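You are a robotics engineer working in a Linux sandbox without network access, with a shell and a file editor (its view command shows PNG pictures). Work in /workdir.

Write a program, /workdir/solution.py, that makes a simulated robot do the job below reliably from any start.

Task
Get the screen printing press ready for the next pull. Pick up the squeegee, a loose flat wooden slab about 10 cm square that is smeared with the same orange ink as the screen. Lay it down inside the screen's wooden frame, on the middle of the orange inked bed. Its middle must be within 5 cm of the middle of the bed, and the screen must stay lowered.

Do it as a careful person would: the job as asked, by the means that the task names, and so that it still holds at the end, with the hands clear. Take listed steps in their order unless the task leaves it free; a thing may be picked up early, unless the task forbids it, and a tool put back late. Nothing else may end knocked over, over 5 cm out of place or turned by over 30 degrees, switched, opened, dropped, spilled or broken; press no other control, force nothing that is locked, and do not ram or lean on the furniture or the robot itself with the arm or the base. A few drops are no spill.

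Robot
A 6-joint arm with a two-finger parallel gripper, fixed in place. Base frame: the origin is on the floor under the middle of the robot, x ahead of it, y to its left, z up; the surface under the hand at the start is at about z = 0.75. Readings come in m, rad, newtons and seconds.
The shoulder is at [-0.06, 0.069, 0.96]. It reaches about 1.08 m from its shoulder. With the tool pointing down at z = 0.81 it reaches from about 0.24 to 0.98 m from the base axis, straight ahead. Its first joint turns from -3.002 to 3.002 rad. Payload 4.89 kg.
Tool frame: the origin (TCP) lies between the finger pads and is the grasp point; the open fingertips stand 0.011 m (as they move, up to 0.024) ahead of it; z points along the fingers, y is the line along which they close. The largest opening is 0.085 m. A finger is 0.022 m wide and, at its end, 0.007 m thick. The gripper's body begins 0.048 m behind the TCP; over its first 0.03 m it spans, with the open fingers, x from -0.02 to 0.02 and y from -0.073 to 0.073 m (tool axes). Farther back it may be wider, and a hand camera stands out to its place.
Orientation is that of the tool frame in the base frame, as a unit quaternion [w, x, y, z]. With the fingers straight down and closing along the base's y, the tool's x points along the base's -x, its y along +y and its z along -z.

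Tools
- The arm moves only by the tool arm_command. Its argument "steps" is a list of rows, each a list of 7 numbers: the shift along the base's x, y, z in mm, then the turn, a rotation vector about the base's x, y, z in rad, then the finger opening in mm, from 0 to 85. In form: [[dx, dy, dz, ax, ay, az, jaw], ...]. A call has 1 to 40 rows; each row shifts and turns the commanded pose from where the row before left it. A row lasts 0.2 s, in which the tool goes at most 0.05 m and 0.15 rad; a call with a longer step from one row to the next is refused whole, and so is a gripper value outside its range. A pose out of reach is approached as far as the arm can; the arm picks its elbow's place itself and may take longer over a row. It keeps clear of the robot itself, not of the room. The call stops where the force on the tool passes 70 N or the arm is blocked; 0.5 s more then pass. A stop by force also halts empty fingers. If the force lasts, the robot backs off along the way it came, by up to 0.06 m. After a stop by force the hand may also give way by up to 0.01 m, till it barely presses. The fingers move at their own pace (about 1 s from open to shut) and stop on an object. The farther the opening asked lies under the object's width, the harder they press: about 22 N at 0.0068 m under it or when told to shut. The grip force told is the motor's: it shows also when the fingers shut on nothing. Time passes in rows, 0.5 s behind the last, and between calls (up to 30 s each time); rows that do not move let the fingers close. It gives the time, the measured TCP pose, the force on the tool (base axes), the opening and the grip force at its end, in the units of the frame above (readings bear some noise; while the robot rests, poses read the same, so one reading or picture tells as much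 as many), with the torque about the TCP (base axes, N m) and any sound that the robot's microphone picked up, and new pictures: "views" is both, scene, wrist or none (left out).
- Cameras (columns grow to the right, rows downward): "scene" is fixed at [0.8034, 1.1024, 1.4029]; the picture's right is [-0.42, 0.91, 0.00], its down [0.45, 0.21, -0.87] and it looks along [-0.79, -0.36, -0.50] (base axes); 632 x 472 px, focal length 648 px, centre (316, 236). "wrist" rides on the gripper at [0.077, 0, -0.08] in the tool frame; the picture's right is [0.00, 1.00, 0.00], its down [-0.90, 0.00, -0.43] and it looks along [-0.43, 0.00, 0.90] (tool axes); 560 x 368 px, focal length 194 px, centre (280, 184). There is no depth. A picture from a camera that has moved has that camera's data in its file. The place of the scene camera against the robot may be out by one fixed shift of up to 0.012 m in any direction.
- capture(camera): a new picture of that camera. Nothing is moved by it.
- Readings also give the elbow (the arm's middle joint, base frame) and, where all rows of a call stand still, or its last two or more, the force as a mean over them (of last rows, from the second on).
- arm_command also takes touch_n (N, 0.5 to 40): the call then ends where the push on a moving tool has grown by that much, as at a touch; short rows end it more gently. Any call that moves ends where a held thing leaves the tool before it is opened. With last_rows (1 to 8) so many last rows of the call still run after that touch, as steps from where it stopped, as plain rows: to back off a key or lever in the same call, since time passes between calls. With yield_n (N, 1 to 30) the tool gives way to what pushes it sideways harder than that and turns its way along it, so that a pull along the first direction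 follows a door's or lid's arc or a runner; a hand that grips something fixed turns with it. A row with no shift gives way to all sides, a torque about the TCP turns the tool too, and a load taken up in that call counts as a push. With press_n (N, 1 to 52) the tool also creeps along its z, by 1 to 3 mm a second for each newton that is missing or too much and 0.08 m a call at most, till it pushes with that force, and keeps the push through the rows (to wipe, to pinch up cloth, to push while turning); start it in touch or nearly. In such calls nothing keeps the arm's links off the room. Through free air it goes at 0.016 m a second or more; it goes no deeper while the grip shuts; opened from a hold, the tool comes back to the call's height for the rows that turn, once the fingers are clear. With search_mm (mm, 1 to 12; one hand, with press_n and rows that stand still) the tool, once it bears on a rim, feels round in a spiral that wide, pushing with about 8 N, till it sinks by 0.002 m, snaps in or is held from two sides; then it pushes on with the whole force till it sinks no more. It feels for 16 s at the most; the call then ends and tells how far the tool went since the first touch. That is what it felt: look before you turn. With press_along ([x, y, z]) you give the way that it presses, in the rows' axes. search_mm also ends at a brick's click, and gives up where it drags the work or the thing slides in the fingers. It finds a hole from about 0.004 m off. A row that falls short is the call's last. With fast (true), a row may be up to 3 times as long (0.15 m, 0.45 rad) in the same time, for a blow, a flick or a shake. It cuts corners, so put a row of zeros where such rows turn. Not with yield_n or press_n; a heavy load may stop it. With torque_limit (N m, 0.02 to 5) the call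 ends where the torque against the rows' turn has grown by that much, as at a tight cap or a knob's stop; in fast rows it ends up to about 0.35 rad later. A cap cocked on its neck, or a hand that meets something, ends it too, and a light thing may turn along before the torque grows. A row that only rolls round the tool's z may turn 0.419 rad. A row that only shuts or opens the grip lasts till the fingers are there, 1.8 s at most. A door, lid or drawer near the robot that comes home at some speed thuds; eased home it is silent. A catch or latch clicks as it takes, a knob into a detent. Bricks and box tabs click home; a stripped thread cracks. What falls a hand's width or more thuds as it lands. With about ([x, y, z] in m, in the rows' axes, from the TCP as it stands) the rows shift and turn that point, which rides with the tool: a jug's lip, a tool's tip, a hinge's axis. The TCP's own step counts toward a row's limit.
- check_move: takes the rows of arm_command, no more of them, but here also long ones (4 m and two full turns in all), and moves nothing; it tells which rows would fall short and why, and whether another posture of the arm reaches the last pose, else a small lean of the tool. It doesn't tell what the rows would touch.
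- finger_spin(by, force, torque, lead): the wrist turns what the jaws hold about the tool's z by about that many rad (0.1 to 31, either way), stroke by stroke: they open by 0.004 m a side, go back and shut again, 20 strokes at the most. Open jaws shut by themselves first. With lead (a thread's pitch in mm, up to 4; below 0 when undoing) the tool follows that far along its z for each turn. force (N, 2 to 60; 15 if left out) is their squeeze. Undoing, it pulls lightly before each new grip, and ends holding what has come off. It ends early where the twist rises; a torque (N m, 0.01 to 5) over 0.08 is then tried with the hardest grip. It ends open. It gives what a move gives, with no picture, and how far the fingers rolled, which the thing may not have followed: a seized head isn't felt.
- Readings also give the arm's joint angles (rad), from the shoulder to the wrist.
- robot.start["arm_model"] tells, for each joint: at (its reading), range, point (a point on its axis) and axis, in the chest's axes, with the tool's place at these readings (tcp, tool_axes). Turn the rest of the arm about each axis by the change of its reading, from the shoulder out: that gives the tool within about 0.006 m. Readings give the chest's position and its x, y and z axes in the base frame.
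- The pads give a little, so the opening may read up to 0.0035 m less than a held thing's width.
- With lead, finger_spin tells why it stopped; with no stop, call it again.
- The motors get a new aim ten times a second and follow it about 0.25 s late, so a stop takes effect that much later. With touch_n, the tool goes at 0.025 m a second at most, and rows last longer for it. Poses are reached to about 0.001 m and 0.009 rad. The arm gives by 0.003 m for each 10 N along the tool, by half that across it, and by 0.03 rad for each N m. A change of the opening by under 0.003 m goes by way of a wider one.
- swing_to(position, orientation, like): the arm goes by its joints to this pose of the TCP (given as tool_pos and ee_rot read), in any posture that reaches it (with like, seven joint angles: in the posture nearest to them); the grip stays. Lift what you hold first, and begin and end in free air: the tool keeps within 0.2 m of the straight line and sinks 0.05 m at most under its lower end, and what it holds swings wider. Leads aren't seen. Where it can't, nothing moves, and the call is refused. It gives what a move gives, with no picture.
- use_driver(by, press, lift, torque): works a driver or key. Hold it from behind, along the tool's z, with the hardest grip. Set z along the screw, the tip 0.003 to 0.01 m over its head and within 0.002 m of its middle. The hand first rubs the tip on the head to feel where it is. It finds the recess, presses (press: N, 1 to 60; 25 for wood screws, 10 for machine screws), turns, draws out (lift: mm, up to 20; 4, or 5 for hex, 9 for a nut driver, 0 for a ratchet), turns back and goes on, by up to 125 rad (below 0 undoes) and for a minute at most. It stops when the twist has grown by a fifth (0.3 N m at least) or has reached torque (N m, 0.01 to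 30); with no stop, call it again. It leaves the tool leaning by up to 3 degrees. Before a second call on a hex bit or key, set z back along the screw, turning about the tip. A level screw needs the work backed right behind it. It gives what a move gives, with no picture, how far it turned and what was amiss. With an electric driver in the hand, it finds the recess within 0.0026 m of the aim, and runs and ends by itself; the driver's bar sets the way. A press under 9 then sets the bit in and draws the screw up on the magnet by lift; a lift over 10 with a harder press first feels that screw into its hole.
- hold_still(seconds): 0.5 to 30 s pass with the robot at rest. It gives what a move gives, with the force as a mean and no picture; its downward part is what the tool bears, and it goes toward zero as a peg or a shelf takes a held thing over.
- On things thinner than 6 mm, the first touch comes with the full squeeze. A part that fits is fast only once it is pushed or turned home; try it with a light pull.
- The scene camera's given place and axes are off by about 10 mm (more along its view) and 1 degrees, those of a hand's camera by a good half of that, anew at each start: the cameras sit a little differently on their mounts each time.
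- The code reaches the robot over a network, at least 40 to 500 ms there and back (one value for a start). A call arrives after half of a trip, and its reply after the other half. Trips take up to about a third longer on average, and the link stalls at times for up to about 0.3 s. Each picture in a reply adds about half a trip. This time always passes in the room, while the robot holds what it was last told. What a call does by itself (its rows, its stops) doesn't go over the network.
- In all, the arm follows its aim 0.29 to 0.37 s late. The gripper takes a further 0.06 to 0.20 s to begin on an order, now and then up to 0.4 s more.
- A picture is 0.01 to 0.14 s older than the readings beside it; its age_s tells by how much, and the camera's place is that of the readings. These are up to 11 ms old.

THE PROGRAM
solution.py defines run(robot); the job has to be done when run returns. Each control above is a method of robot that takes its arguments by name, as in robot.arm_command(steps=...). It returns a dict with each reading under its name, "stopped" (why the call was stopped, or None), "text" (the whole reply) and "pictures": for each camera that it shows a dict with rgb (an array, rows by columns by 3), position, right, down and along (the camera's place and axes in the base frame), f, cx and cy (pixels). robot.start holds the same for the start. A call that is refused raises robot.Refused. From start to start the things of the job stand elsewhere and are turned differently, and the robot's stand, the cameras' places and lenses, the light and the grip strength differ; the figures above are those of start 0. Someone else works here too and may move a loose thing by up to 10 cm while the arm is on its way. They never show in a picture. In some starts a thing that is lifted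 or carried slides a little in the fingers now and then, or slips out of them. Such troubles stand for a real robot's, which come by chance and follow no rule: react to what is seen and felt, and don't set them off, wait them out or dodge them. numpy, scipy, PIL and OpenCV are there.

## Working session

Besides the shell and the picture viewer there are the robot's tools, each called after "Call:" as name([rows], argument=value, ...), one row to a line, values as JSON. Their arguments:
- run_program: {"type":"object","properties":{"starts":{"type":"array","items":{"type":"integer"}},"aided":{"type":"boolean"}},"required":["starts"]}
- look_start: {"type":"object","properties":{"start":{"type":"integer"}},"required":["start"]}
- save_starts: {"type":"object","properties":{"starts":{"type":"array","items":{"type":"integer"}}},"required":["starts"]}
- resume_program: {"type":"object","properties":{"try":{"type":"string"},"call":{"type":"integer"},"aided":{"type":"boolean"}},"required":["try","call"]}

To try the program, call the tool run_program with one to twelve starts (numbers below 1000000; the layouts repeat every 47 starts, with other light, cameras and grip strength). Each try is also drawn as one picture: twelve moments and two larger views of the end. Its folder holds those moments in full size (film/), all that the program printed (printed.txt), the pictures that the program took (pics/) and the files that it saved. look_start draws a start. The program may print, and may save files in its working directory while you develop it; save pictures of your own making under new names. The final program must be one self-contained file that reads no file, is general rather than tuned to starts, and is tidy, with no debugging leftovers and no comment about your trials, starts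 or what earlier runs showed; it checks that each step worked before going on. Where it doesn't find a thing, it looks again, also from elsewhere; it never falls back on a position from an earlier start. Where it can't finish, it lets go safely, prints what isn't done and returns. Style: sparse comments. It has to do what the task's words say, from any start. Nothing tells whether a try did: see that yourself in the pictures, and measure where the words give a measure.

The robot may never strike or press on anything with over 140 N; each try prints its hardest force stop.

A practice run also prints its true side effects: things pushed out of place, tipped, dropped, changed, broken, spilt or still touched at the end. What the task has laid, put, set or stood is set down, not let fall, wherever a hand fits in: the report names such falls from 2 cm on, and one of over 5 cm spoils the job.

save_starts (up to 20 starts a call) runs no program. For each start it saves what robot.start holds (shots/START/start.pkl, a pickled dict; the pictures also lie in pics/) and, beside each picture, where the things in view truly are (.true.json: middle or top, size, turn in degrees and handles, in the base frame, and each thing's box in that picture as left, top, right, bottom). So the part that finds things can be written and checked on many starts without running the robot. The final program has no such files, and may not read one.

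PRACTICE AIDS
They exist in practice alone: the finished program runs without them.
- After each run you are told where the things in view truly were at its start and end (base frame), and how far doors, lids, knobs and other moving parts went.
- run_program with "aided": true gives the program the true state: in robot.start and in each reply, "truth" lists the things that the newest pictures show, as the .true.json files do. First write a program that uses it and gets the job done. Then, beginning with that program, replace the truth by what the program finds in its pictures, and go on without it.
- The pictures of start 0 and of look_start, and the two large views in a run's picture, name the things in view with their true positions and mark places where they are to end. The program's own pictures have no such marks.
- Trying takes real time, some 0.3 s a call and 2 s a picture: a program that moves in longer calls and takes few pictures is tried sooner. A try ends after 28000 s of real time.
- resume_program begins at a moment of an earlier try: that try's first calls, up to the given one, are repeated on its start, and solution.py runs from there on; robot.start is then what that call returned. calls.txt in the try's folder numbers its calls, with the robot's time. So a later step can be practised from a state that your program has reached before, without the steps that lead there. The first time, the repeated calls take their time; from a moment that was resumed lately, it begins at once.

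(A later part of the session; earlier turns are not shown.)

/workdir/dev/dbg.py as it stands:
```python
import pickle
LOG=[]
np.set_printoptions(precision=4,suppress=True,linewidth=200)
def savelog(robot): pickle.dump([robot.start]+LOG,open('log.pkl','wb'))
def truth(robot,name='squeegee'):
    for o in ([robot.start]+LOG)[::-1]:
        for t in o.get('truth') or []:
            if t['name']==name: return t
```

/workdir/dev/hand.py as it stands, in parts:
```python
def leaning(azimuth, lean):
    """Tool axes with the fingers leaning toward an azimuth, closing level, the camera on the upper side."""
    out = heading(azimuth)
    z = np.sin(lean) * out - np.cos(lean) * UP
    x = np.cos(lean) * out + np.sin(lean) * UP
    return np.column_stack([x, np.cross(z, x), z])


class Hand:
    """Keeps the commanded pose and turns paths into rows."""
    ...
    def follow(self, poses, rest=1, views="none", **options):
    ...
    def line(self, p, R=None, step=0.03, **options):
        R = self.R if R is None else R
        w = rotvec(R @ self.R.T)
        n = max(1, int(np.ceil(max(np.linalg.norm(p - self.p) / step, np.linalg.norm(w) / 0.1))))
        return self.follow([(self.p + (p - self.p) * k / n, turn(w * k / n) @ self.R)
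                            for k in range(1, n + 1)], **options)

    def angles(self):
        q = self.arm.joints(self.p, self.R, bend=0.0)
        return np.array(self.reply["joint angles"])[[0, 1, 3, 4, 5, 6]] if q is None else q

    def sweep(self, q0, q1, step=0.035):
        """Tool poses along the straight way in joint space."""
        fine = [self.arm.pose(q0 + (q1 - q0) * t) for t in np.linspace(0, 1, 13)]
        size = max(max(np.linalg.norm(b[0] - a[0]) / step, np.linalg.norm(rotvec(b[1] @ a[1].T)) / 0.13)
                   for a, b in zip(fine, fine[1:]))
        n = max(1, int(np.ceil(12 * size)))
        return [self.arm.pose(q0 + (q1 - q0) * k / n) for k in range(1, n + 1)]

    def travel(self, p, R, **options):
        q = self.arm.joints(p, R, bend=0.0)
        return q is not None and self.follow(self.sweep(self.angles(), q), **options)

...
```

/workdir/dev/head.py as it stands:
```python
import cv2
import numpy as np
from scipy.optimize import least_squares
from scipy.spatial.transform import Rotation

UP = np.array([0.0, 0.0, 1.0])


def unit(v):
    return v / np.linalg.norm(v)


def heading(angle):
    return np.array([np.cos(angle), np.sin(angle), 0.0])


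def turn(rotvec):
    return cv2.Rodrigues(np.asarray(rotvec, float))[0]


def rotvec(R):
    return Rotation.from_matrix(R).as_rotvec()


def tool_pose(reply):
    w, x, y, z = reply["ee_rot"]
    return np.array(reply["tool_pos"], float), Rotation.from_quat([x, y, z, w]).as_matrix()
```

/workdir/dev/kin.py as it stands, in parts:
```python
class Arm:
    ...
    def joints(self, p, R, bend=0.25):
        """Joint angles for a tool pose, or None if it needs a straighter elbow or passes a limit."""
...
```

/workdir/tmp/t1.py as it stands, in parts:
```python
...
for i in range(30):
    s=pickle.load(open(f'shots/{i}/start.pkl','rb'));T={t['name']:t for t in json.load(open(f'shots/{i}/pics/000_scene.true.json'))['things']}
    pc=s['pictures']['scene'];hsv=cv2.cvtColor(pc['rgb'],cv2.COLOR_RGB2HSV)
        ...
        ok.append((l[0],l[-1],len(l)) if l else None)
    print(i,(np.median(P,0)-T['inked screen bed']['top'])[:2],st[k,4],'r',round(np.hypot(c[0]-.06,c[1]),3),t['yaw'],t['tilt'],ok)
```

View /workdir/tmp/a.png

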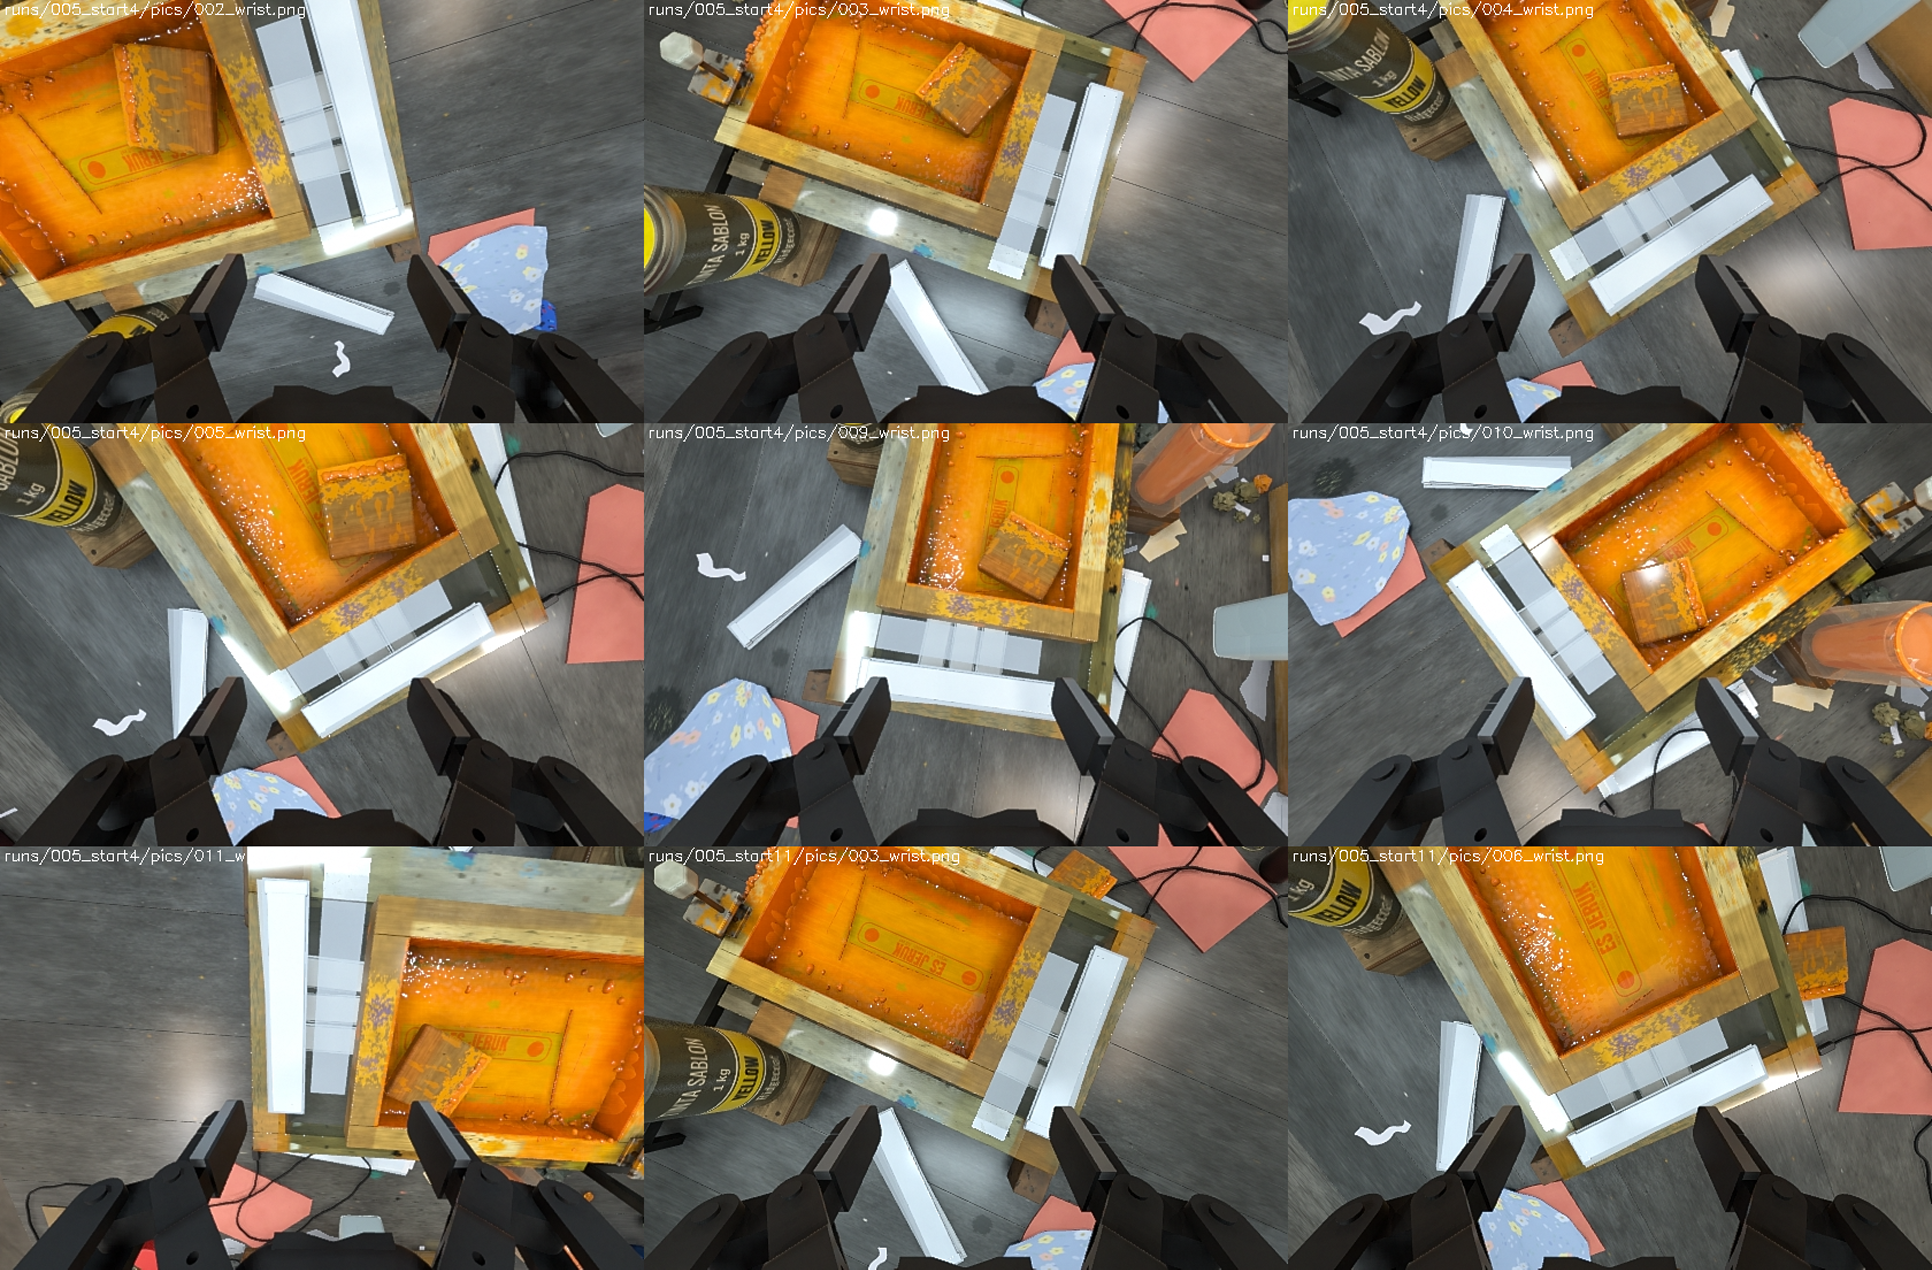

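```bash
cd /workdir; cat > tmp/t2.py <<'E'
exec(open('dev/head.py').read())
import pickle,sys,time
np.set_printoptions(precision=4,suppress=True,linewidth=200)
def load(run):
    L=pickle.load(open(f'runs/{run}/log.pkl','rb'))
    return L,[o['pictures']['wrist'] for o in L[1:] if 'wrist' in (o.get('pictures') or {})]
def cam(pc,x):
    R=np.column_stack([pc['right'],pc['down'],pc['along']]);U,_,V=np.linalg.svd(R);R=U@V
    return pc['position']+R@x[:3],R@turn(x[3:6])
def rays(pc,uv,x):
    c,R=cam(pc,x);n=(uv-[pc['cx']+x[8],pc['cy']+x[9]])/(pc['f']*(1+x[6]));n=n*(1+x[7]*(n**2).sum(1))[:,None]
    d=np.c_[n,np.ones(len(n))];return c,(d/np.linalg.norm(d,axis=1)[:,None])@R.T
for run in sys.argv[1:]:
    L,P=load(run);t0=time.time()
    sift=cv2.SIFT_create(contrastThreshold=0.015,enable_precise_upscale=True);F=[]
    for pc in P:
        g=cv2.cvtColor(pc['rgb'],cv2.COLOR_RGB2GRAY);m=np.full(g.shape,255,np.uint8);m[215:,:225]=0;m[215:,340:]=0;m[325:]=0
        k,d=sift.detectAndCompute(g,m);F.append((np.array([a.pt for a in k]),d))
    M=[]
    def gap(i,j,a,b,x):
        c1,d1=rays(P[i],a,x);c2,d2=rays(P[j],b,x);n=np.cross(d1,d2);nn=np.linalg.norm(n,axis=1)
        return (n@(c2-c1))/nn
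    for i in range(len(P)):
        for j in range(i+1,len(P)):
            mm=[a for a,b in cv2.BFMatcher().knnMatch(F[i][1],F[j][1],k=2) if a.distance<0.75*b.distance]
            a=F[i][0][[m.queryIdx for m in mm]];b=F[j][0][[m.trainIdx for m in mm]]
            ok=abs(gap(i,j,a,b,np.zeros(10)))<0.025;M.append((i,j,a[ok],b[ok]))
    print(run,[len(m[2]) for m in M],time.time()-t0)
    for free in ([0,1,2,3,4,5],[0,1,2,3,4,5,6],[0,1,2,3,4,5,6,7],list(range(10))):
        def res(y):
            x=np.zeros(10);x[free]=y;return np.concatenate([gap(*m,x) for m in M])*1000
        r=least_squares(res,np.zeros(len(free)),loss='soft_l1',f_scale=1);r=least_squares(res,r.x,loss='cauchy',f_scale=.5)
        print(r.x,'med',np.median(abs(r.fun)),r.cost,'before',np.median(abs(res(0*r.x))));print('   sd',np.sqrt(np.diag(np.linalg.inv(r.jac.T@r.jac)))*.4)
    print([round(float(np.median(gap(*m,r.x))*1000),2) for m in M])
E
python3 tmp/t2.py 005_start4 005_start11
```

```text
005_start4 [52, 74, 79, 109, 70, 113, 145, 92, 67, 67, 69, 135, 154, 87, 130, 92, 92, 78, 117, 106, 61] 1.7564537525177002
[-0.0029  0.0014 -0.002  -0.003   0.005  -0.0066] med 0.27693734980154916 250.04340872460085 before 1.6822122949619926
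   sd [0.0001 0.0001 0.0001 0.0002 0.0002 0.0003]
[-0.0029  0.0014 -0.002  -0.003   0.005  -0.0066 -0.0003] med 0.2775001483911474 250.0376237027191 before 1.6822122949619926
   sd [0.0001 0.0001 0.0002 0.0002 0.0002 0.0003 0.0011]
[-0.0029  0.0014 -0.0018 -0.0032  0.005  -0.0066 -0.0009  0.0004] med 0.2756554375905588 249.9969940664223 before 1.6822122949619926
   sd [0.0001 0.0001 0.0003 0.0003 0.0002 0.0003 0.0013 0.0005]
[-0.0029  0.0011 -0.0017 -0.0022  0.0051 -0.0066 -0.0008 -0.      0.0907 -0.4167] med 0.2779430192517365 248.97045789328195 before 1.6822122949619926
   sd [0.0001 0.0001 0.0003 0.0004 0.0002 0.0003 0.0014 0.0005 0.0893 0.1017]
[-0.04, 0.11, 0.12, 0.05, -0.1, -0.14, -0.08, -0.1, 0.19, -0.15, -0.04, -0.07, 0.09, -0.27, 0.01, 0.32, 0.03, 0.09, 0.06, 0.04, -0.13]
005_start11 [64, 81, 70, 91, 90, 86, 122, 78, 58, 65, 74, 103, 106, 68, 104, 65, 69, 70, 74, 82, 66] 1.4115626811981201
[ 0.0006 -0.0002  0.0052 -0.0033  0.0027 -0.0029] med 0.3453853693131837 242.28198898347085 before 1.4649906468427358
   sd [0.0001 0.0001 0.0002 0.0003 0.0002 0.0004]
[ 0.0005 -0.0002  0.0048 -0.0033  0.0027 -0.0028  0.0019] med 0.3419873539224543 242.1232468822974 before 1.4649906468427358
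   sd [0.0001 0.0001 0.0003 0.0003 0.0002 0.0005 0.0013]
[ 0.0006  0.0001  0.0038 -0.0025  0.0026 -0.0028  0.0045 -0.0021] med 0.3391648074006721 241.19954672520848 before 1.4649906468427358
   sd [0.0001 0.0001 0.0004 0.0004 0.0002 0.0005 0.0015 0.0006]
[ 0.     -0.0002  0.0043 -0.0017  0.0019 -0.0027  0.0029 -0.0022 -0.5368 -0.3593] med 0.3317779706155326 237.54579545203154 before 1.4649906468427358
   sd [0.0001 0.0002 0.0004 0.0005 0.0002 0.0004 0.0014 0.0006 0.0772 0.1514]
[0.39, 0.04, 0.0, 0.08, -0.05, 0.26, 0.02, 0.49, 0.24, 0.35, 0.25, 0.03, 0.14, -0.03, -0.28, -0.0, -0.15, 0.16, -0.14, 0.07, 0.13]
```

```bash
cd /workdir; cat > dev/eye.py <<'E'


class View:
    """One picture with its camera; `mount` corrects the camera's place and axes."""

    def __init__(self, picture, mount=np.zeros(6), fingers=False):
        self.rgb, self.f = picture["rgb"], picture["f"]
        self.centre = np.array([picture["cx"], picture["cy"]]) - 0.5
        self.given = (np.array(picture["position"], float), Rotation.from_matrix(
            np.column_stack([picture["right"], picture["down"], picture["along"]])).as_matrix())
        self.clear = np.ones(self.rgb.shape[:2], np.uint8)
        if fingers:
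            self.clear = self.past_fingers()
        self.colour = self.rgb.astype(np.float32) / 255
        self.features = None
        self.correct(mount)

    def past_fingers(self):
        """Mask of all but the black gripper at the picture's foot."""
        h = self.rgb.shape[0]
        dark = (cv2.blur(self.rgb, (3, 3)).max(2) < 110).astype(np.uint8)
        dark[:int(0.56 * h)] = 0
        dark = cv2.morphologyEx(dark, cv2.MORPH_CLOSE, np.ones((7, 7), np.uint8))
        labels = cv2.connectedComponents(dark)[1]
        hand = np.isin(labels, labels[-1][labels[-1] > 0]).astype(np.uint8)
        return 1 - cv2.dilate(hand, np.ones((5, 5), np.uint8))

    def correct(self, mount):
        p, R = self.given
        self.p, self.R = p + R @ mount[:3], R @ turn(mount[3:])

    def rays(self, pixels):
        d = np.column_stack([(pixels - self.centre) / self.f, np.ones(len(pixels))])
        return d / np.linalg.norm(d, axis=1, keepdims=True) @ self.R.T

    def project(self, points):
        c = (points - self.p) @ self.R
        return c[..., :2] / np.maximum(c[..., 2:], 1e-3) * self.f + self.centre

    def rectify(self, origin, across, down, size):
        """The colours on a plane grid, and which of them are seen."""
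        K = np.array([[self.f, 0, self.centre[0]], [0, self.f, self.centre[1]], [0, 0, 1]])
        H = K @ self.R.T @ np.column_stack([across, down, origin - self.p])
        seen = cv2.warpPerspective(self.clear, H, size, flags=cv2.INTER_NEAREST | cv2.WARP_INVERSE_MAP)
        colour = cv2.warpPerspective(self.colour, H, size, flags=cv2.INTER_LINEAR | cv2.WARP_INVERSE_MAP,
                                     borderMode=cv2.BORDER_REPLICATE)
        return colour, seen > 0

    def keypoints(self):
        if self.features is None:
            sift = cv2.SIFT_create(contrastThreshold=0.015, enable_precise_upscale=True)
            keys, codes = sift.detectAndCompute(cv2.cvtColor(self.rgb, cv2.COLOR_RGB2GRAY), self.clear)
            self.features = np.array([k.pt for k in keys]), codes
        return self.features


def calibrate(views):
    """The wrist camera's mount error: the one that makes the rays to matched spots meet."""
    def misses(a, b, in_a, in_b):
        n = np.cross(a.rays(in_a), b.rays(in_b))
        return n @ (b.p - a.p) / np.linalg.norm(n, axis=1)

    pairs = []
    for i, a in enumerate(views):
        for b in views[:i]:
            (ka, ca), (kb, cb) = a.keypoints(), b.keypoints()
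            good = [m for m, n in cv2.BFMatcher().knnMatch(ca, cb, k=2) if m.distance < 0.75 * n.distance]
            if good:
                in_a, in_b = ka[[m.queryIdx for m in good]], kb[[m.trainIdx for m in good]]
                near = abs(misses(a, b, in_a, in_b)) < 0.025
                pairs.append((a, b, in_a[near], in_b[near]))

    def residuals(mount):
        for v in views:
            v.correct(mount)
        return np.concatenate([misses(*pair) * 1000 for pair in pairs] + [mount * 50])

    mount = least_squares(residuals, np.zeros(6), loss="soft_l1").x
    mount = least_squares(residuals, mount, loss="cauchy", f_scale=0.5).x
    residuals(mount)
    return mount
E
cat > tmp/lib.py <<'E'
for f in ('head','dbg','kin','hand','eye'): exec(open(f'dev/{f}.py').read())
import sys,time,json,glob,os
def load(run):
    L=pickle.load(open(f'runs/{run}/log.pkl','rb'))
    V=[]
    for o in L[1:]:
        if 'wrist' in (o.get('pictures') or {}):
            v=View(o['pictures']['wrist'],fingers=True);v.o=o;V.append(v)
    T={}
    for o in L:
        for t in o.get('truth') or []:T[t['name']]=t
    return L,V,T
def show(name,im,s=1):
    im=np.nan_to_num(im)
    if im.dtype!=np.uint8: im=(np.clip(im,0,1)*255).astype(np.uint8)
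    if im.ndim==3: im=im[...,::-1]
    cv2.imwrite(f'tmp/{name}.png',cv2.resize(im,None,fx=s,fy=s,interpolation=cv2.INTER_CUBIC))
E
cat > tmp/t3.py <<'E'
exec(open('tmp/lib.py').read())
import warnings;warnings.simplefilter('ignore')
L,V,T=load('005_start11');print(calibrate(V));b=np.array(T['inked screen bed']['top'])
X=np.array([1.,0,0]);Y=np.array([0,1.,0])
def comp(z,s=0.001,W=800,H=640):
    o=np.array([b[0]-0.35,b[1]+0.24,z]);S=[]
    for v in V:
        c,m=v.rectify(o,X*s,-Y*s,(W,H));c[~m]=np.nan;S.append(c)
    return np.array(S)
im=np.nanmedian(comp(0.868),0);im=np.nan_to_num(im).copy()
for k in range(0,800,50): cv2.line(im,(k,0),(k,8),(0,1,0));cv2.putText(im,str(k-350),(k-12,20),0,.35,(0,1,0))
for k in range(40,640,50): cv2.line(im,(0,k),(8,k),(0,1,0));cv2.putText(im,str(240-k),(10,k+4),0,.35,(0,1,0))
cv2.rectangle(im,(260,105),(440,375),(0,1,1))
zs=np.arange(0.74,1.0,0.002);C=[]
for z in zs:
    S=comp(z,0.002,400,320);med=np.nanmedian(S,0);d=np.nanmean(np.minimum(abs(S-med).sum(-1),0.25),0);d[(~np.isnan(S[...,0])).sum(0)<3]=0.25
    C.append(cv2.GaussianBlur(d,(0,0),2))
C=np.array(C);Z=zs[C.argmin(0)]
hm=cv2.applyColorMap((np.clip((Z-0.74)/0.16,0,1)*255).astype(np.uint8),cv2.COLORMAP_TURBO)[...,::-1]/255
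show('a',np.hstack([im,cv2.resize(hm,None,fx=2,fy=2,interpolation=0)]),1.2)
for name,(x,y) in dict(near=(0,-.15),right=(.11,0),left=(-.11,0),far=(0,.16),bed=(0,-.05),baseL=(-.16,-.05),baseR=(.16,-.2),baseN=(0.14,-.28),table=(0,-.35)).items():
    i,j=int((0.24-y)/.002),int((x+.35)/.002);print(name,np.median(Z[i-3:i+4,j-3:j+4]))
E
python3 tmp/t3.py
```

```text
[-0.0001 -0.0006  0.0052 -0.0023  0.0024 -0.0026]
near 0.8680000000000001
right 0.8680000000000001
left 0.8700000000000001
far 0.8920000000000001
bed 0.9920000000000002
baseL 0.8420000000000001
baseR 0.778
baseN 0.806
table 0.9180000000000001
```

View /workdir/tmp/a.png

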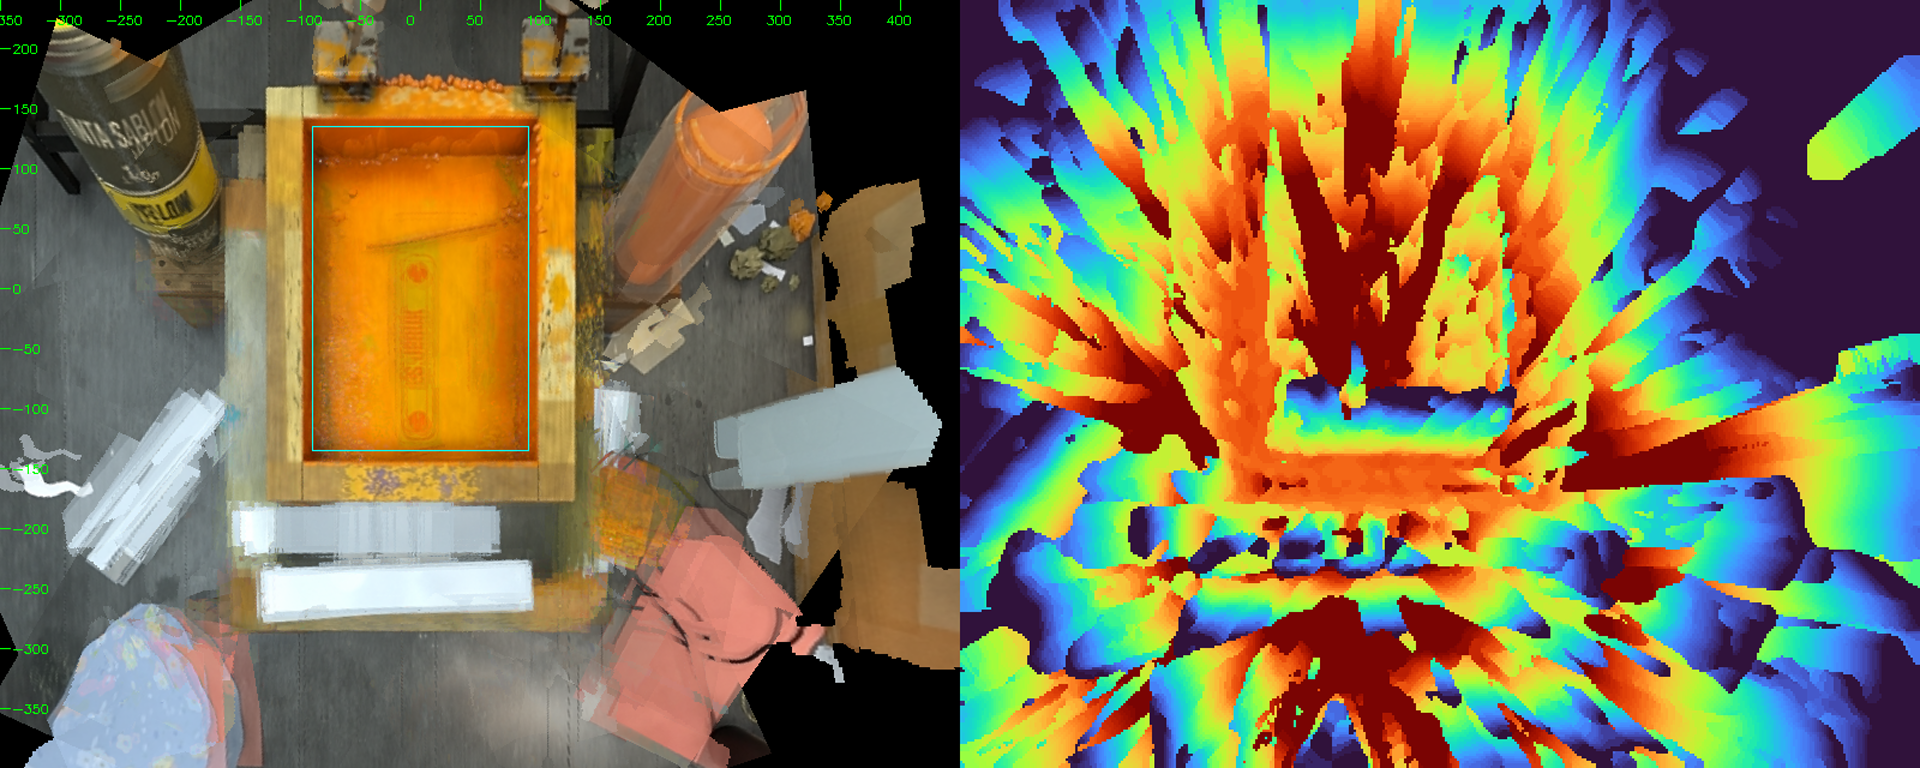

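```bash
cd /workdir; cat > tmp/t4.py <<'E'
exec(open('tmp/lib.py').read())
L,V,T=load('005_start4');print(calibrate(V));t=T['squeegee'];c=np.array(t['centre']);ex=heading(np.radians(t['yaw']));ey=np.cross(UP,ex)
s=0.0005;tiles=[]
for v in V:
    im,m=v.rectify(c+UP*0.009-0.06*ex+0.06*ey,ex*s,-ey*s,(240,240));tiles.append(im*m[...,None])
tiles.append(np.median(tiles,0))
L=pickle.load(open('runs/004_start7/log.pkl','rb'));t2=[]
for o in L[1:9]:
    v=View(o['pictures']['wrist'],fingers=True);t=[t for t in o['truth'] if t['name']=='squeegee'][0];c=np.array(t['centre']);ex=heading(np.radians(t['yaw']));ey=np.cross(UP,ex)
    im,m=v.rectify(c+UP*0.009-0.06*ex+0.06*ey,ex*s,-ey*s,(240,240));t2.append(im*(0.5+0.5*m[...,None]))
show('a',np.vstack([np.hstack(tiles[:4]),np.hstack(tiles[4:]),np.hstack(t2[:4])]),1.6)
E
python3 tmp/t4.py
```

```text
[-0.0034  0.001  -0.0018 -0.0019  0.0044 -0.0066]
```

View /workdir/tmp/a.png

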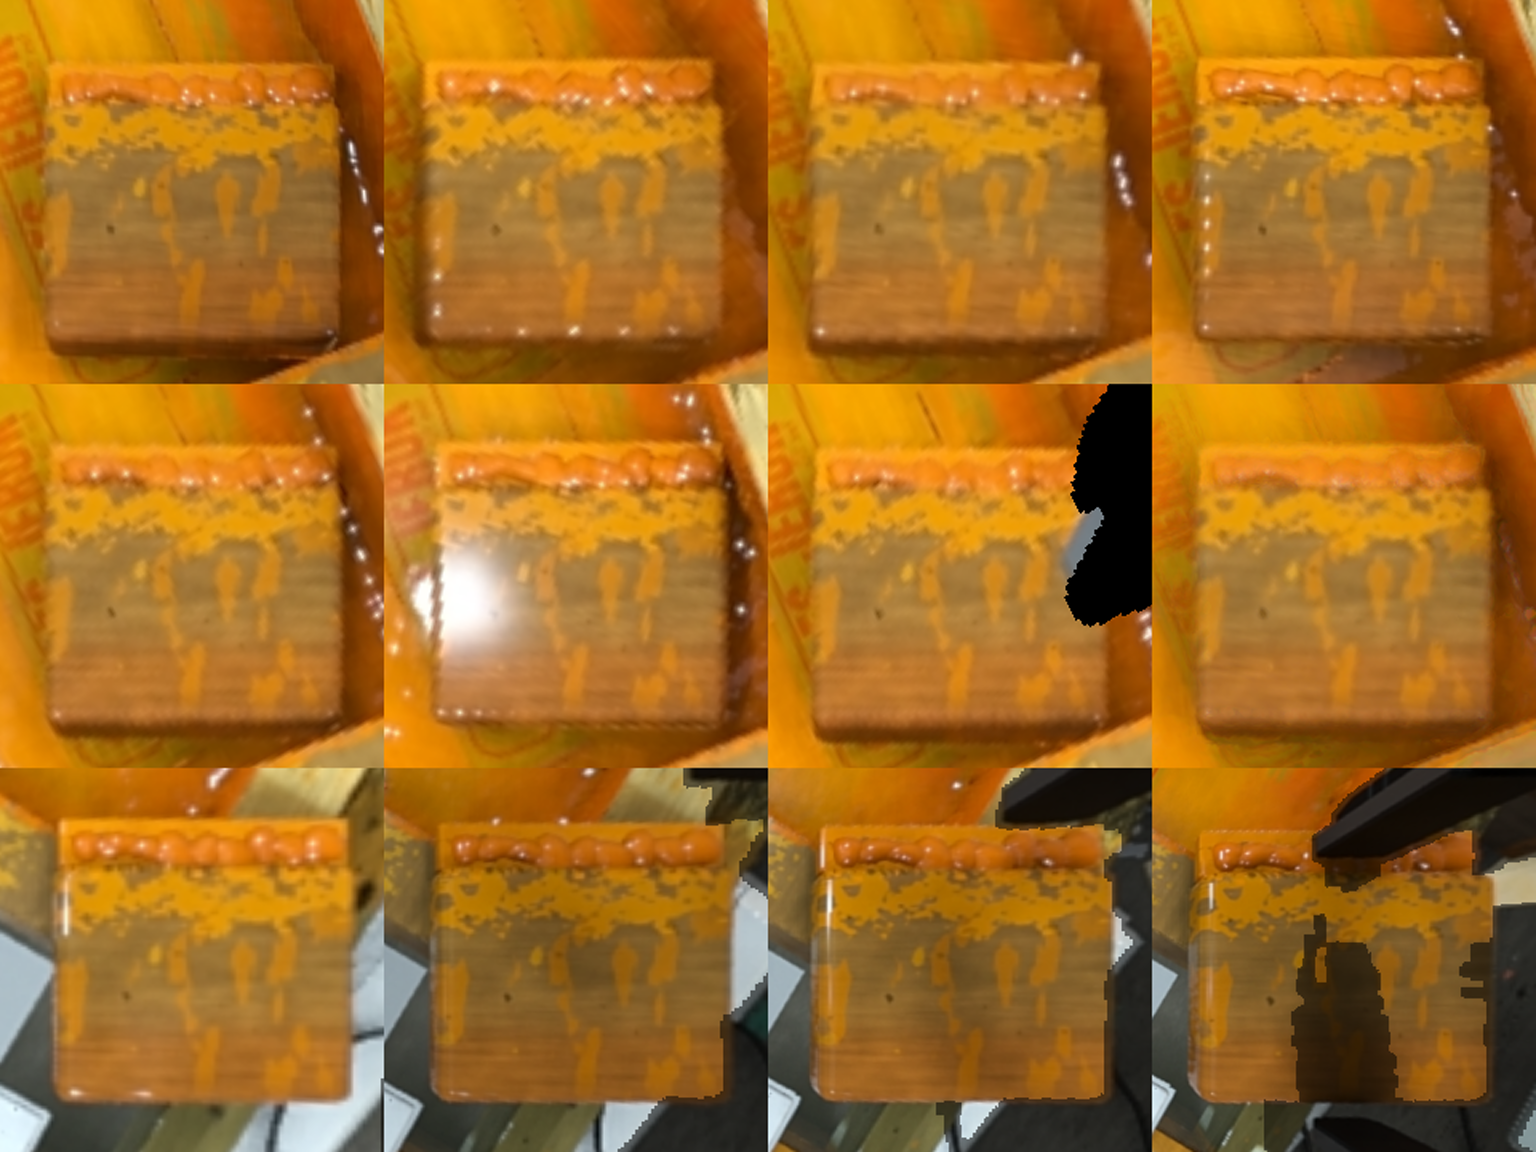

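```bash
cd /workdir; cat > tmp/t5.py <<'E'
exec(open('tmp/lib.py').read())
import warnings;warnings.simplefilter('ignore')
V=[]
for i in range(30):
    s=pickle.load(open(f'shots/{i}/start.pkl','rb'));T={t['name']:t for t in json.load(open(f'shots/{i}/pics/000_scene.true.json'))['things']}
    b=T['inked screen bed'];V.append((View(s['pictures']['scene']),np.array(b['top']),np.radians(b['yaw'])))
    V.append((View(s['pictures']['wrist'],fingers=True),np.array(b['top']),np.radians(b['yaw'])))
tiles=[]
for z in (0.752,0.828,0.92,0.98):
    S=[]
    for v,b,a in V:
        X,Y=heading(a),heading(a+np.pi/2);o=b-0.4*X+0.3*Y;o[2]=z
        c,m=v.rectify(o,X*.002,-Y*.002,(550,450))
        m&=(((o+X*.002*np.arange(550)[None,:,None]-Y*.002*np.arange(450)[:,None,None])-v.p)@v.R[:,2])>0.05
        c[~m]=np.nan;S.append(c)
    im=np.nan_to_num(np.nanmedian(S,0));im=cv2.resize(im,None,fx=1.7,fy=1.7)
    for x in range(-4,7):
        for y in range(-5,3):
            q=(int((x+4)*85),int((3-y)*85));cv2.circle(im,q,2,(0,1,0),-1)
            if y==-5: cv2.putText(im,str(x/10),(q[0]-10,q[1]+15),0,.45,(0,1,0))
            if x==-4: cv2.putText(im,str(y/10),(q[0]+3,q[1]),0,.45,(0,1,0))
    cv2.putText(im,str(z),(30,20),0,.7,(1,1,1));tiles.append(im)
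show('a',np.vstack([np.hstack(tiles[:2]),np.hstack(tiles[2:])]))
E
python3 tmp/t5.py
```

```text
(no output)
```

View /workdir/tmp/a.png

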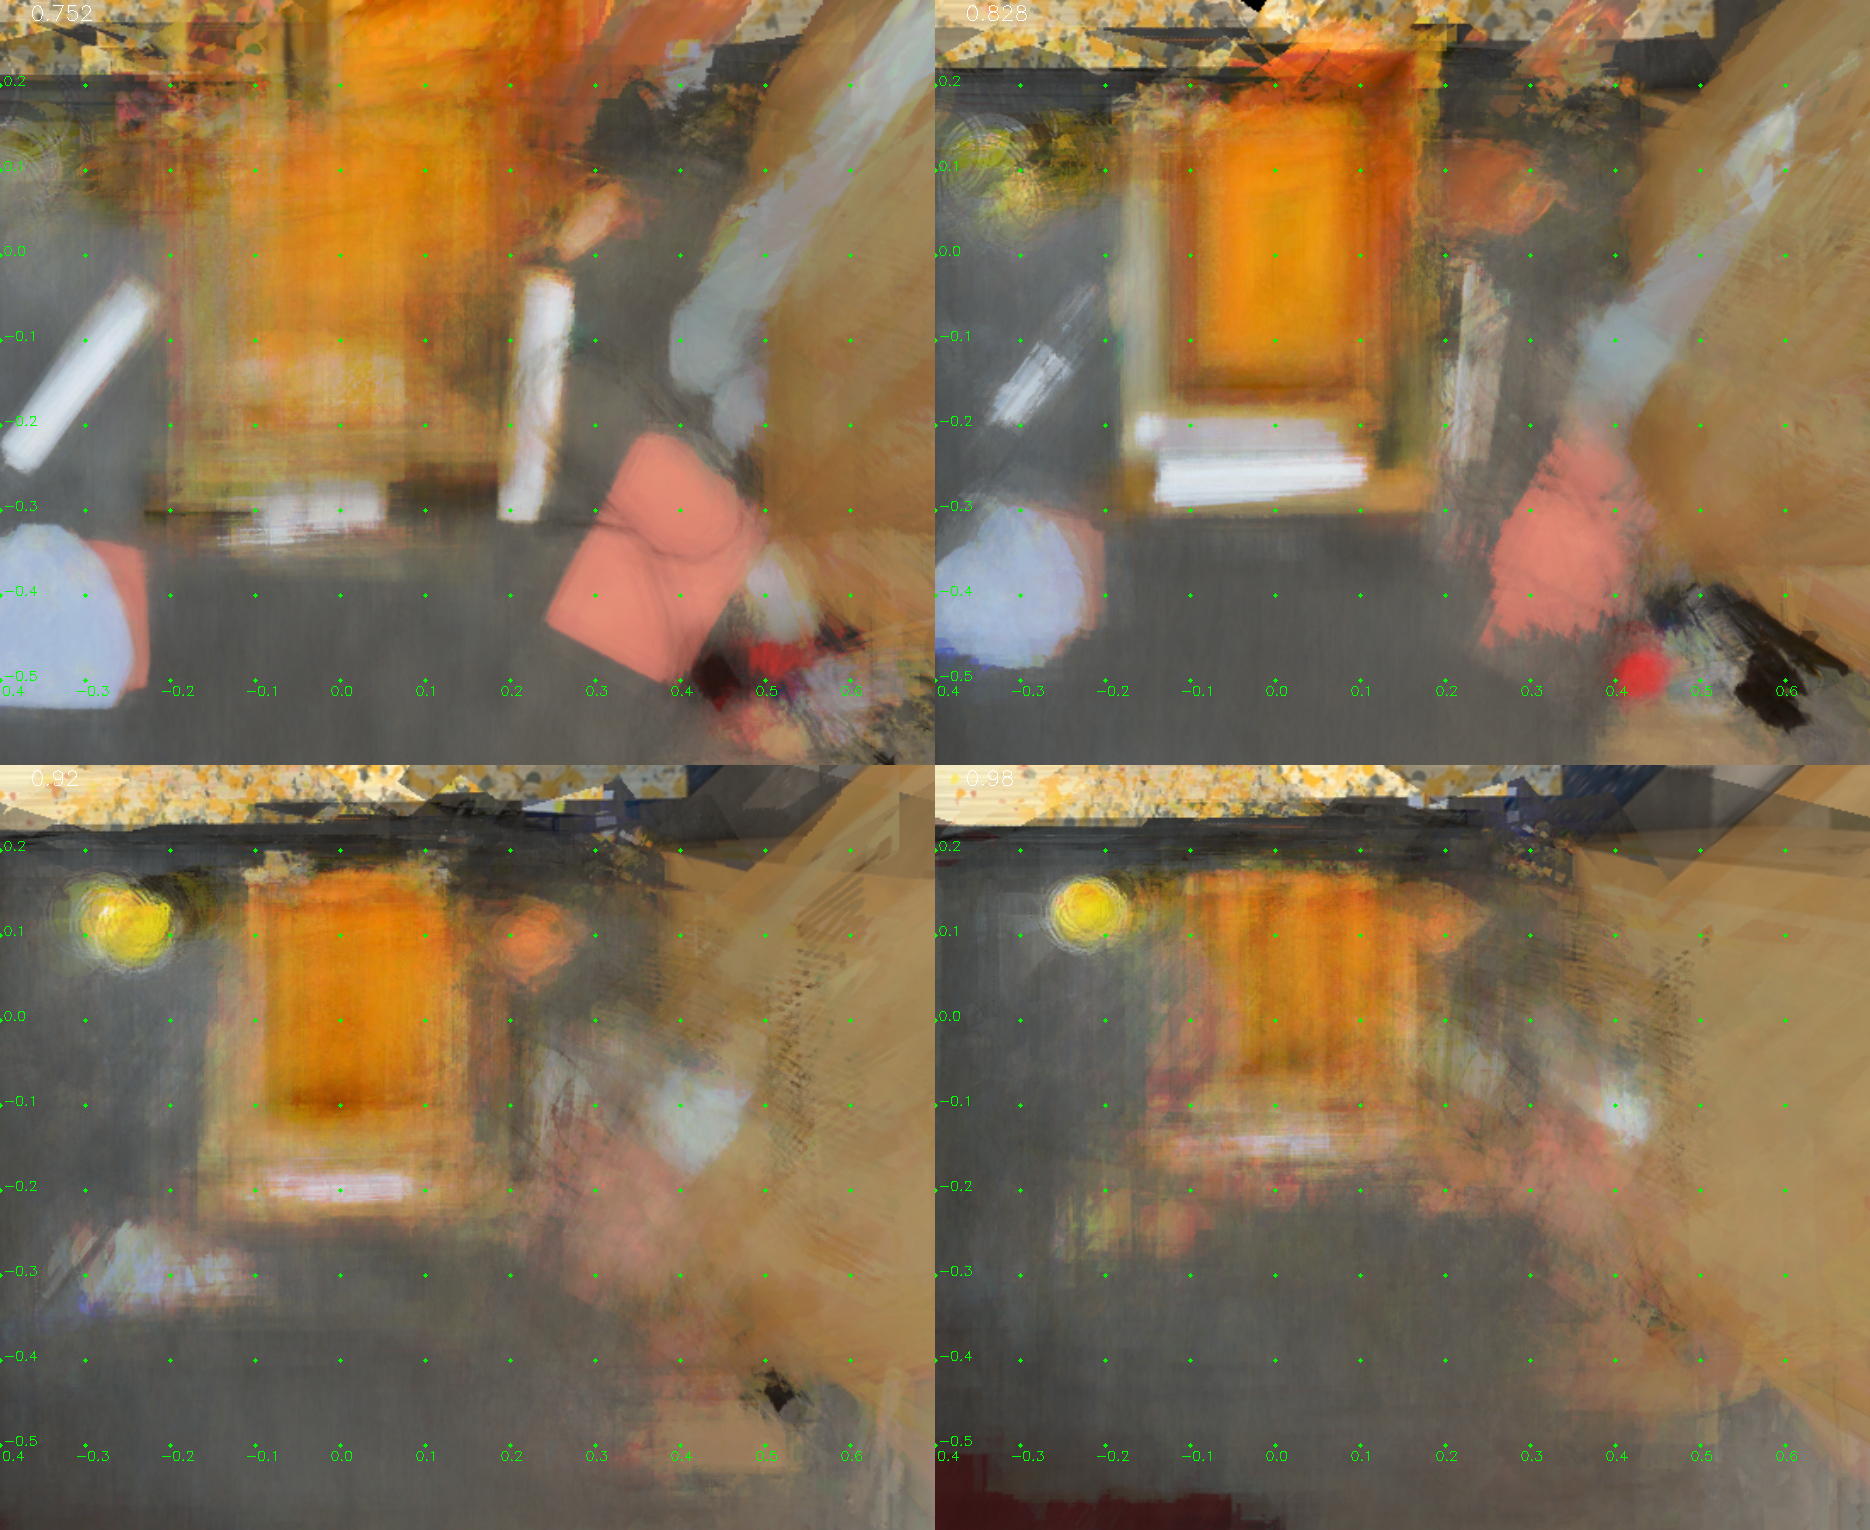

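```bash
cd /workdir
cat > dev/e3.py <<'E'
def tip_ahead(gap): 
    return 0.011+np.sqrt(0.0568**2-(gap/2-0.0055)**2)-0.04304
def rep(h,robot,s):
    o=h.robot.capture(camera='wrist');LOG.append(o);t=truth(robot);r=h.reply
    print(s,np.array(r['tool_pos']),'F',r['force'],'gap',r['finger_gap'],'|',t['centre'],t['yaw'],t['tilt'],(r['stopped'] or '')[:60])
def run(robot):
    h=Hand(robot);A=h.arm;t=truth(robot);c=np.array(t['centre']);ex=heading(np.radians(t['yaw']));ey=np.cross(UP,ex)
    rad=np.arctan2(c[1]-A.base[1],c[0]-A.base[0])
    R=leaning(rad+np.radians(2),np.radians(35));top=c-0.0075*ey+UP*0.009
    p=top-tip_ahead(.06)*R[:,2]+0.011*R[:,0]
    q=h.angles();q1=q.copy();q1[0]=A.joints(p,R)[0];h.follow(h.sweep(q,q1),rest=0)
    h.jaw=60.;h.travel(p+UP*0.08,R);h.line(p+UP*0.01);rep(h,robot,'above')
    h.line(p-UP*0.01,step=0.002,touch_n=3);rep(h,robot,'touch');print(p)
    for N in (6,):
        p0,R0=h.p,h.R
        h.follow([(top+turn(UP*a)@(p0-top),turn(UP*a)@R0) for a in np.radians(np.arange(1,26,1.))],press_n=N,press_along=[0,0,-1]);rep(h,robot,'turned')
        h.line(h.p+[-0.02,0,0],step=0.002,press_n=N,press_along=[0,0,-1]);rep(h,robot,'left')
        h.line(h.p+[0,0.02,0],step=0.002,press_n=N,press_along=[0,0,-1]);rep(h,robot,'out')
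        h.line(h.p+[0,-0.02,0],step=0.002,press_n=N,press_along=[0,0,-1]);rep(h,robot,'in')
    h.line(h.p+UP*0.05,views='both');rep(h,robot,'up')
    savelog(robot)
E
cat dev/head.py dev/dbg.py dev/kin.py dev/hand.py dev/e3.py > solution.py
```

```text
(no output)
```

Call:
run_program(starts=[4,18], aided=true)

```text
start 4: the program ran to its end; ended at 29 s after 16 calls; force stops 0; side effects: none; picture: runs/006_start4/film.png
truly, at the start (base frame, m): squeegee middle [0.232, 0.979, 0.843], turned -21.0 degrees; inked screen bed top [0.193, 1.056, 0.834], turned 0.0 degrees; rubber band middle [0.581, 0.459, 0.751], turned 0.0 degrees; jar lid middle [0.626, 0.564, 0.813], turned 0.0 degrees; cord offcut middle [0.582, 0.511, 0.752]; rubber band middle [0.65, 0.489, 0.755], turned 0.0 degrees; rubber band middle [0.655, 0.48, 0.754], turned 0.0 degrees; pigment jar middle [0.626, 0.564, 0.784], turned 0.0 degrees; bottle cap middle [0.753, 0.554, 0.89], turned -72.0 degrees; masking tape wad middle [0.715, 0.432, 0.758], turned -25.0 degrees; power lead middle [0.58, 0.619, 0.755]; cardboard disc middle [0.685, 0.522, 0.751], turned 0.0 degrees; cardboard disc middle [0.71, 0.483, 0.751], turned 0.0 degrees; cardboard sheet middle [0.74, 0.375, 0.752], turned 0.0 degrees
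truly, at the end (base frame, m): squeegee middle [0.212, 0.977, 0.843], turned -19.0 degrees; inked screen bed top [0.193, 1.056, 0.834], turned 0.0 degrees; printing screen middle [0.195, 1.06, 0.85], turned to -0.0 degrees (shut 0.0, open 68.0); plastic sleeve middle [0.147, 0.853, 0.83]; plastic sleeve middle [0.174, 0.799, 0.84]; sleeve block middle [0.175, 0.8, 0.837], turned 2.0 degrees; plastic sleeve middle [0.174, 0.798, 0.84]; sleeve block middle [0.174, 0.799, 0.832], turned 2.0 degrees; sleeve block middle [0.218, 0.868, 0.753], turned 90.0 degrees; sleeve block middle [0.172, 0.867, 0.753], turned 91.0 degrees; sleeve block middle [0.126, 0.868, 0.753], turned 88.0 degrees; plastic sleeve middle [0.413, 0.888, 0.759]; plastic sleeve middle [0.419, 0.895, 0.759]; sleeve block middle [0.42, 0.906, 0.754], turned -96.0 degrees; knotted cover bag middle [0.428, 1.148, 0.897]; sleeve block middle [0.425, 0.897, 0.757], turned -97.0 degrees
truly, parts that move: printing screen turns from 0 (shut) to 68 (open) degrees: -0 at the start, -0 to -0 on the way, -0 at the end
above [0.2301 0.97   0.8837] F [-0.3, 0.2, -0.1] gap 0.0602 | [0.232, 0.979, 0.843] -21.0 0 
touch [0.2288 0.9702 0.8741] F [-0.4, 0.1, 0.9] gap 0.0602 | [0.232, 0.979, 0.843] -21.0 0 stopped in row 9: the force on the tool changed by as much a
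[0.229 0.97  0.874]
turned [0.2285 0.9703 0.8739] F [-0.5, 2.4, 6.8] gap 0.0602 | [0.231, 0.976, 0.843] -19.0 0 
left [0.21   0.9698 0.8738] F [0.8, 1.1, 6.4] gap 0.0609 | [0.214, 0.976, 0.843] -19.0 0 
out [0.2092 0.9889 0.8741] F [-0.4, -1.8, 7.7] gap 0.0609 | [0.212, 0.995, 0.843] -19.0 0 
in [0.2091 0.9713 0.8741] F [-0.2, 3.1, 5.8] gap 0.0606 | [0.212, 0.977, 0.843] -19.0 0 
up [0.2091 0.9693 0.9212] F [0.8, 0.5, -0.7] gap 0.0606 | [0.212, 0.977, 0.843] -19.0 0

start 18: the program ran to its end; ended at 27 s after 16 calls; force stops 0; side effects: none; picture: runs/006_start18/film.png
truly, at the start (base frame, m): squeegee middle [0.246, 0.946, 0.877], turned -176.0 degrees; inked screen bed top [0.143, 1.056, 0.834], turned 0.0 degrees; cloth scrap middle [-0.308, 0.526, 0.751]; flowered cloth middle [-0.212, 0.643, 0.753]; foam offcut middle [-0.144, 0.635, 0.752]
truly, at the end (base frame, m): squeegee middle [0.225, 0.948, 0.875], turned -174.0 degrees; inked screen bed top [0.143, 1.056, 0.834], turned 0.0 degrees; printing screen middle [0.145, 1.06, 0.85], turned to -0.0 degrees (shut 0.0, open 68.0); plastic sleeve middle [0.097, 0.853, 0.83]; plastic sleeve middle [0.124, 0.799, 0.84]; sleeve block middle [0.125, 0.8, 0.837], turned 2.0 degrees; plastic sleeve middle [0.124, 0.798, 0.84]; sleeve block middle [0.124, 0.799, 0.832], turned 2.0 degrees; sleeve block middle [0.168, 0.868, 0.753], turned 90.0 degrees; sleeve block middle [0.122, 0.867, 0.753], turned 91.0 degrees; plastic sleeve middle [0.363, 0.888, 0.759]; plastic sleeve middle [0.369, 0.895, 0.759]; sleeve block middle [0.37, 0.906, 0.754], turned -96.0 degrees; sleeve block middle [0.375, 0.897, 0.757], turned -97.0 degrees; knotted cover bag middle [0.378, 1.148, 0.897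]; sleeve block middle [0.363, 0.87, 0.751], turned -95.0 degrees
truly, parts that move: printing screen turns from 0 (shut) to 68 (open) degrees: -0 at the start, -0 to -0 on the way, -0 at the end
above [0.2433 0.9514 0.918 ] F [-0.1, -0.2, 0.1] gap 0.0604 | [0.246, 0.946, 0.877] -176.0 0 
touch [0.2455 0.9512 0.9075] F [-0.3, 0.1, 0.9] gap 0.0604 | [0.246, 0.946, 0.877] -176.0 0 stopped in row 8: the force on the tool changed by as much a
[0.2452 0.9515 0.908 ]
turned [0.2448 0.9515 0.9073] F [0.0, -0.1, 6.9] gap 0.0607 | [0.245, 0.947, 0.877] -174.0 0 
left [0.2262 0.9517 0.9074] F [2.1, -0.3, 4.5] gap 0.0607 | [0.228, 0.947, 0.877] -174.0 1 
out [0.2251 0.9711 0.9073] F [-0.2, -2.6, 6.0] gap 0.0607 | [0.226, 0.966, 0.877] -174.0 0 
in [0.2244 0.9524 0.9074] F [-0.9, 2.1, 4.2] gap 0.0607 | [0.226, 0.948, 0.877] -174.0 0 
up [0.2251 0.9515 0.9528] F [0.4, 0.8, 0.1] gap 0.0607 | [0.225, 0.948, 0.875] -174.0 5
```

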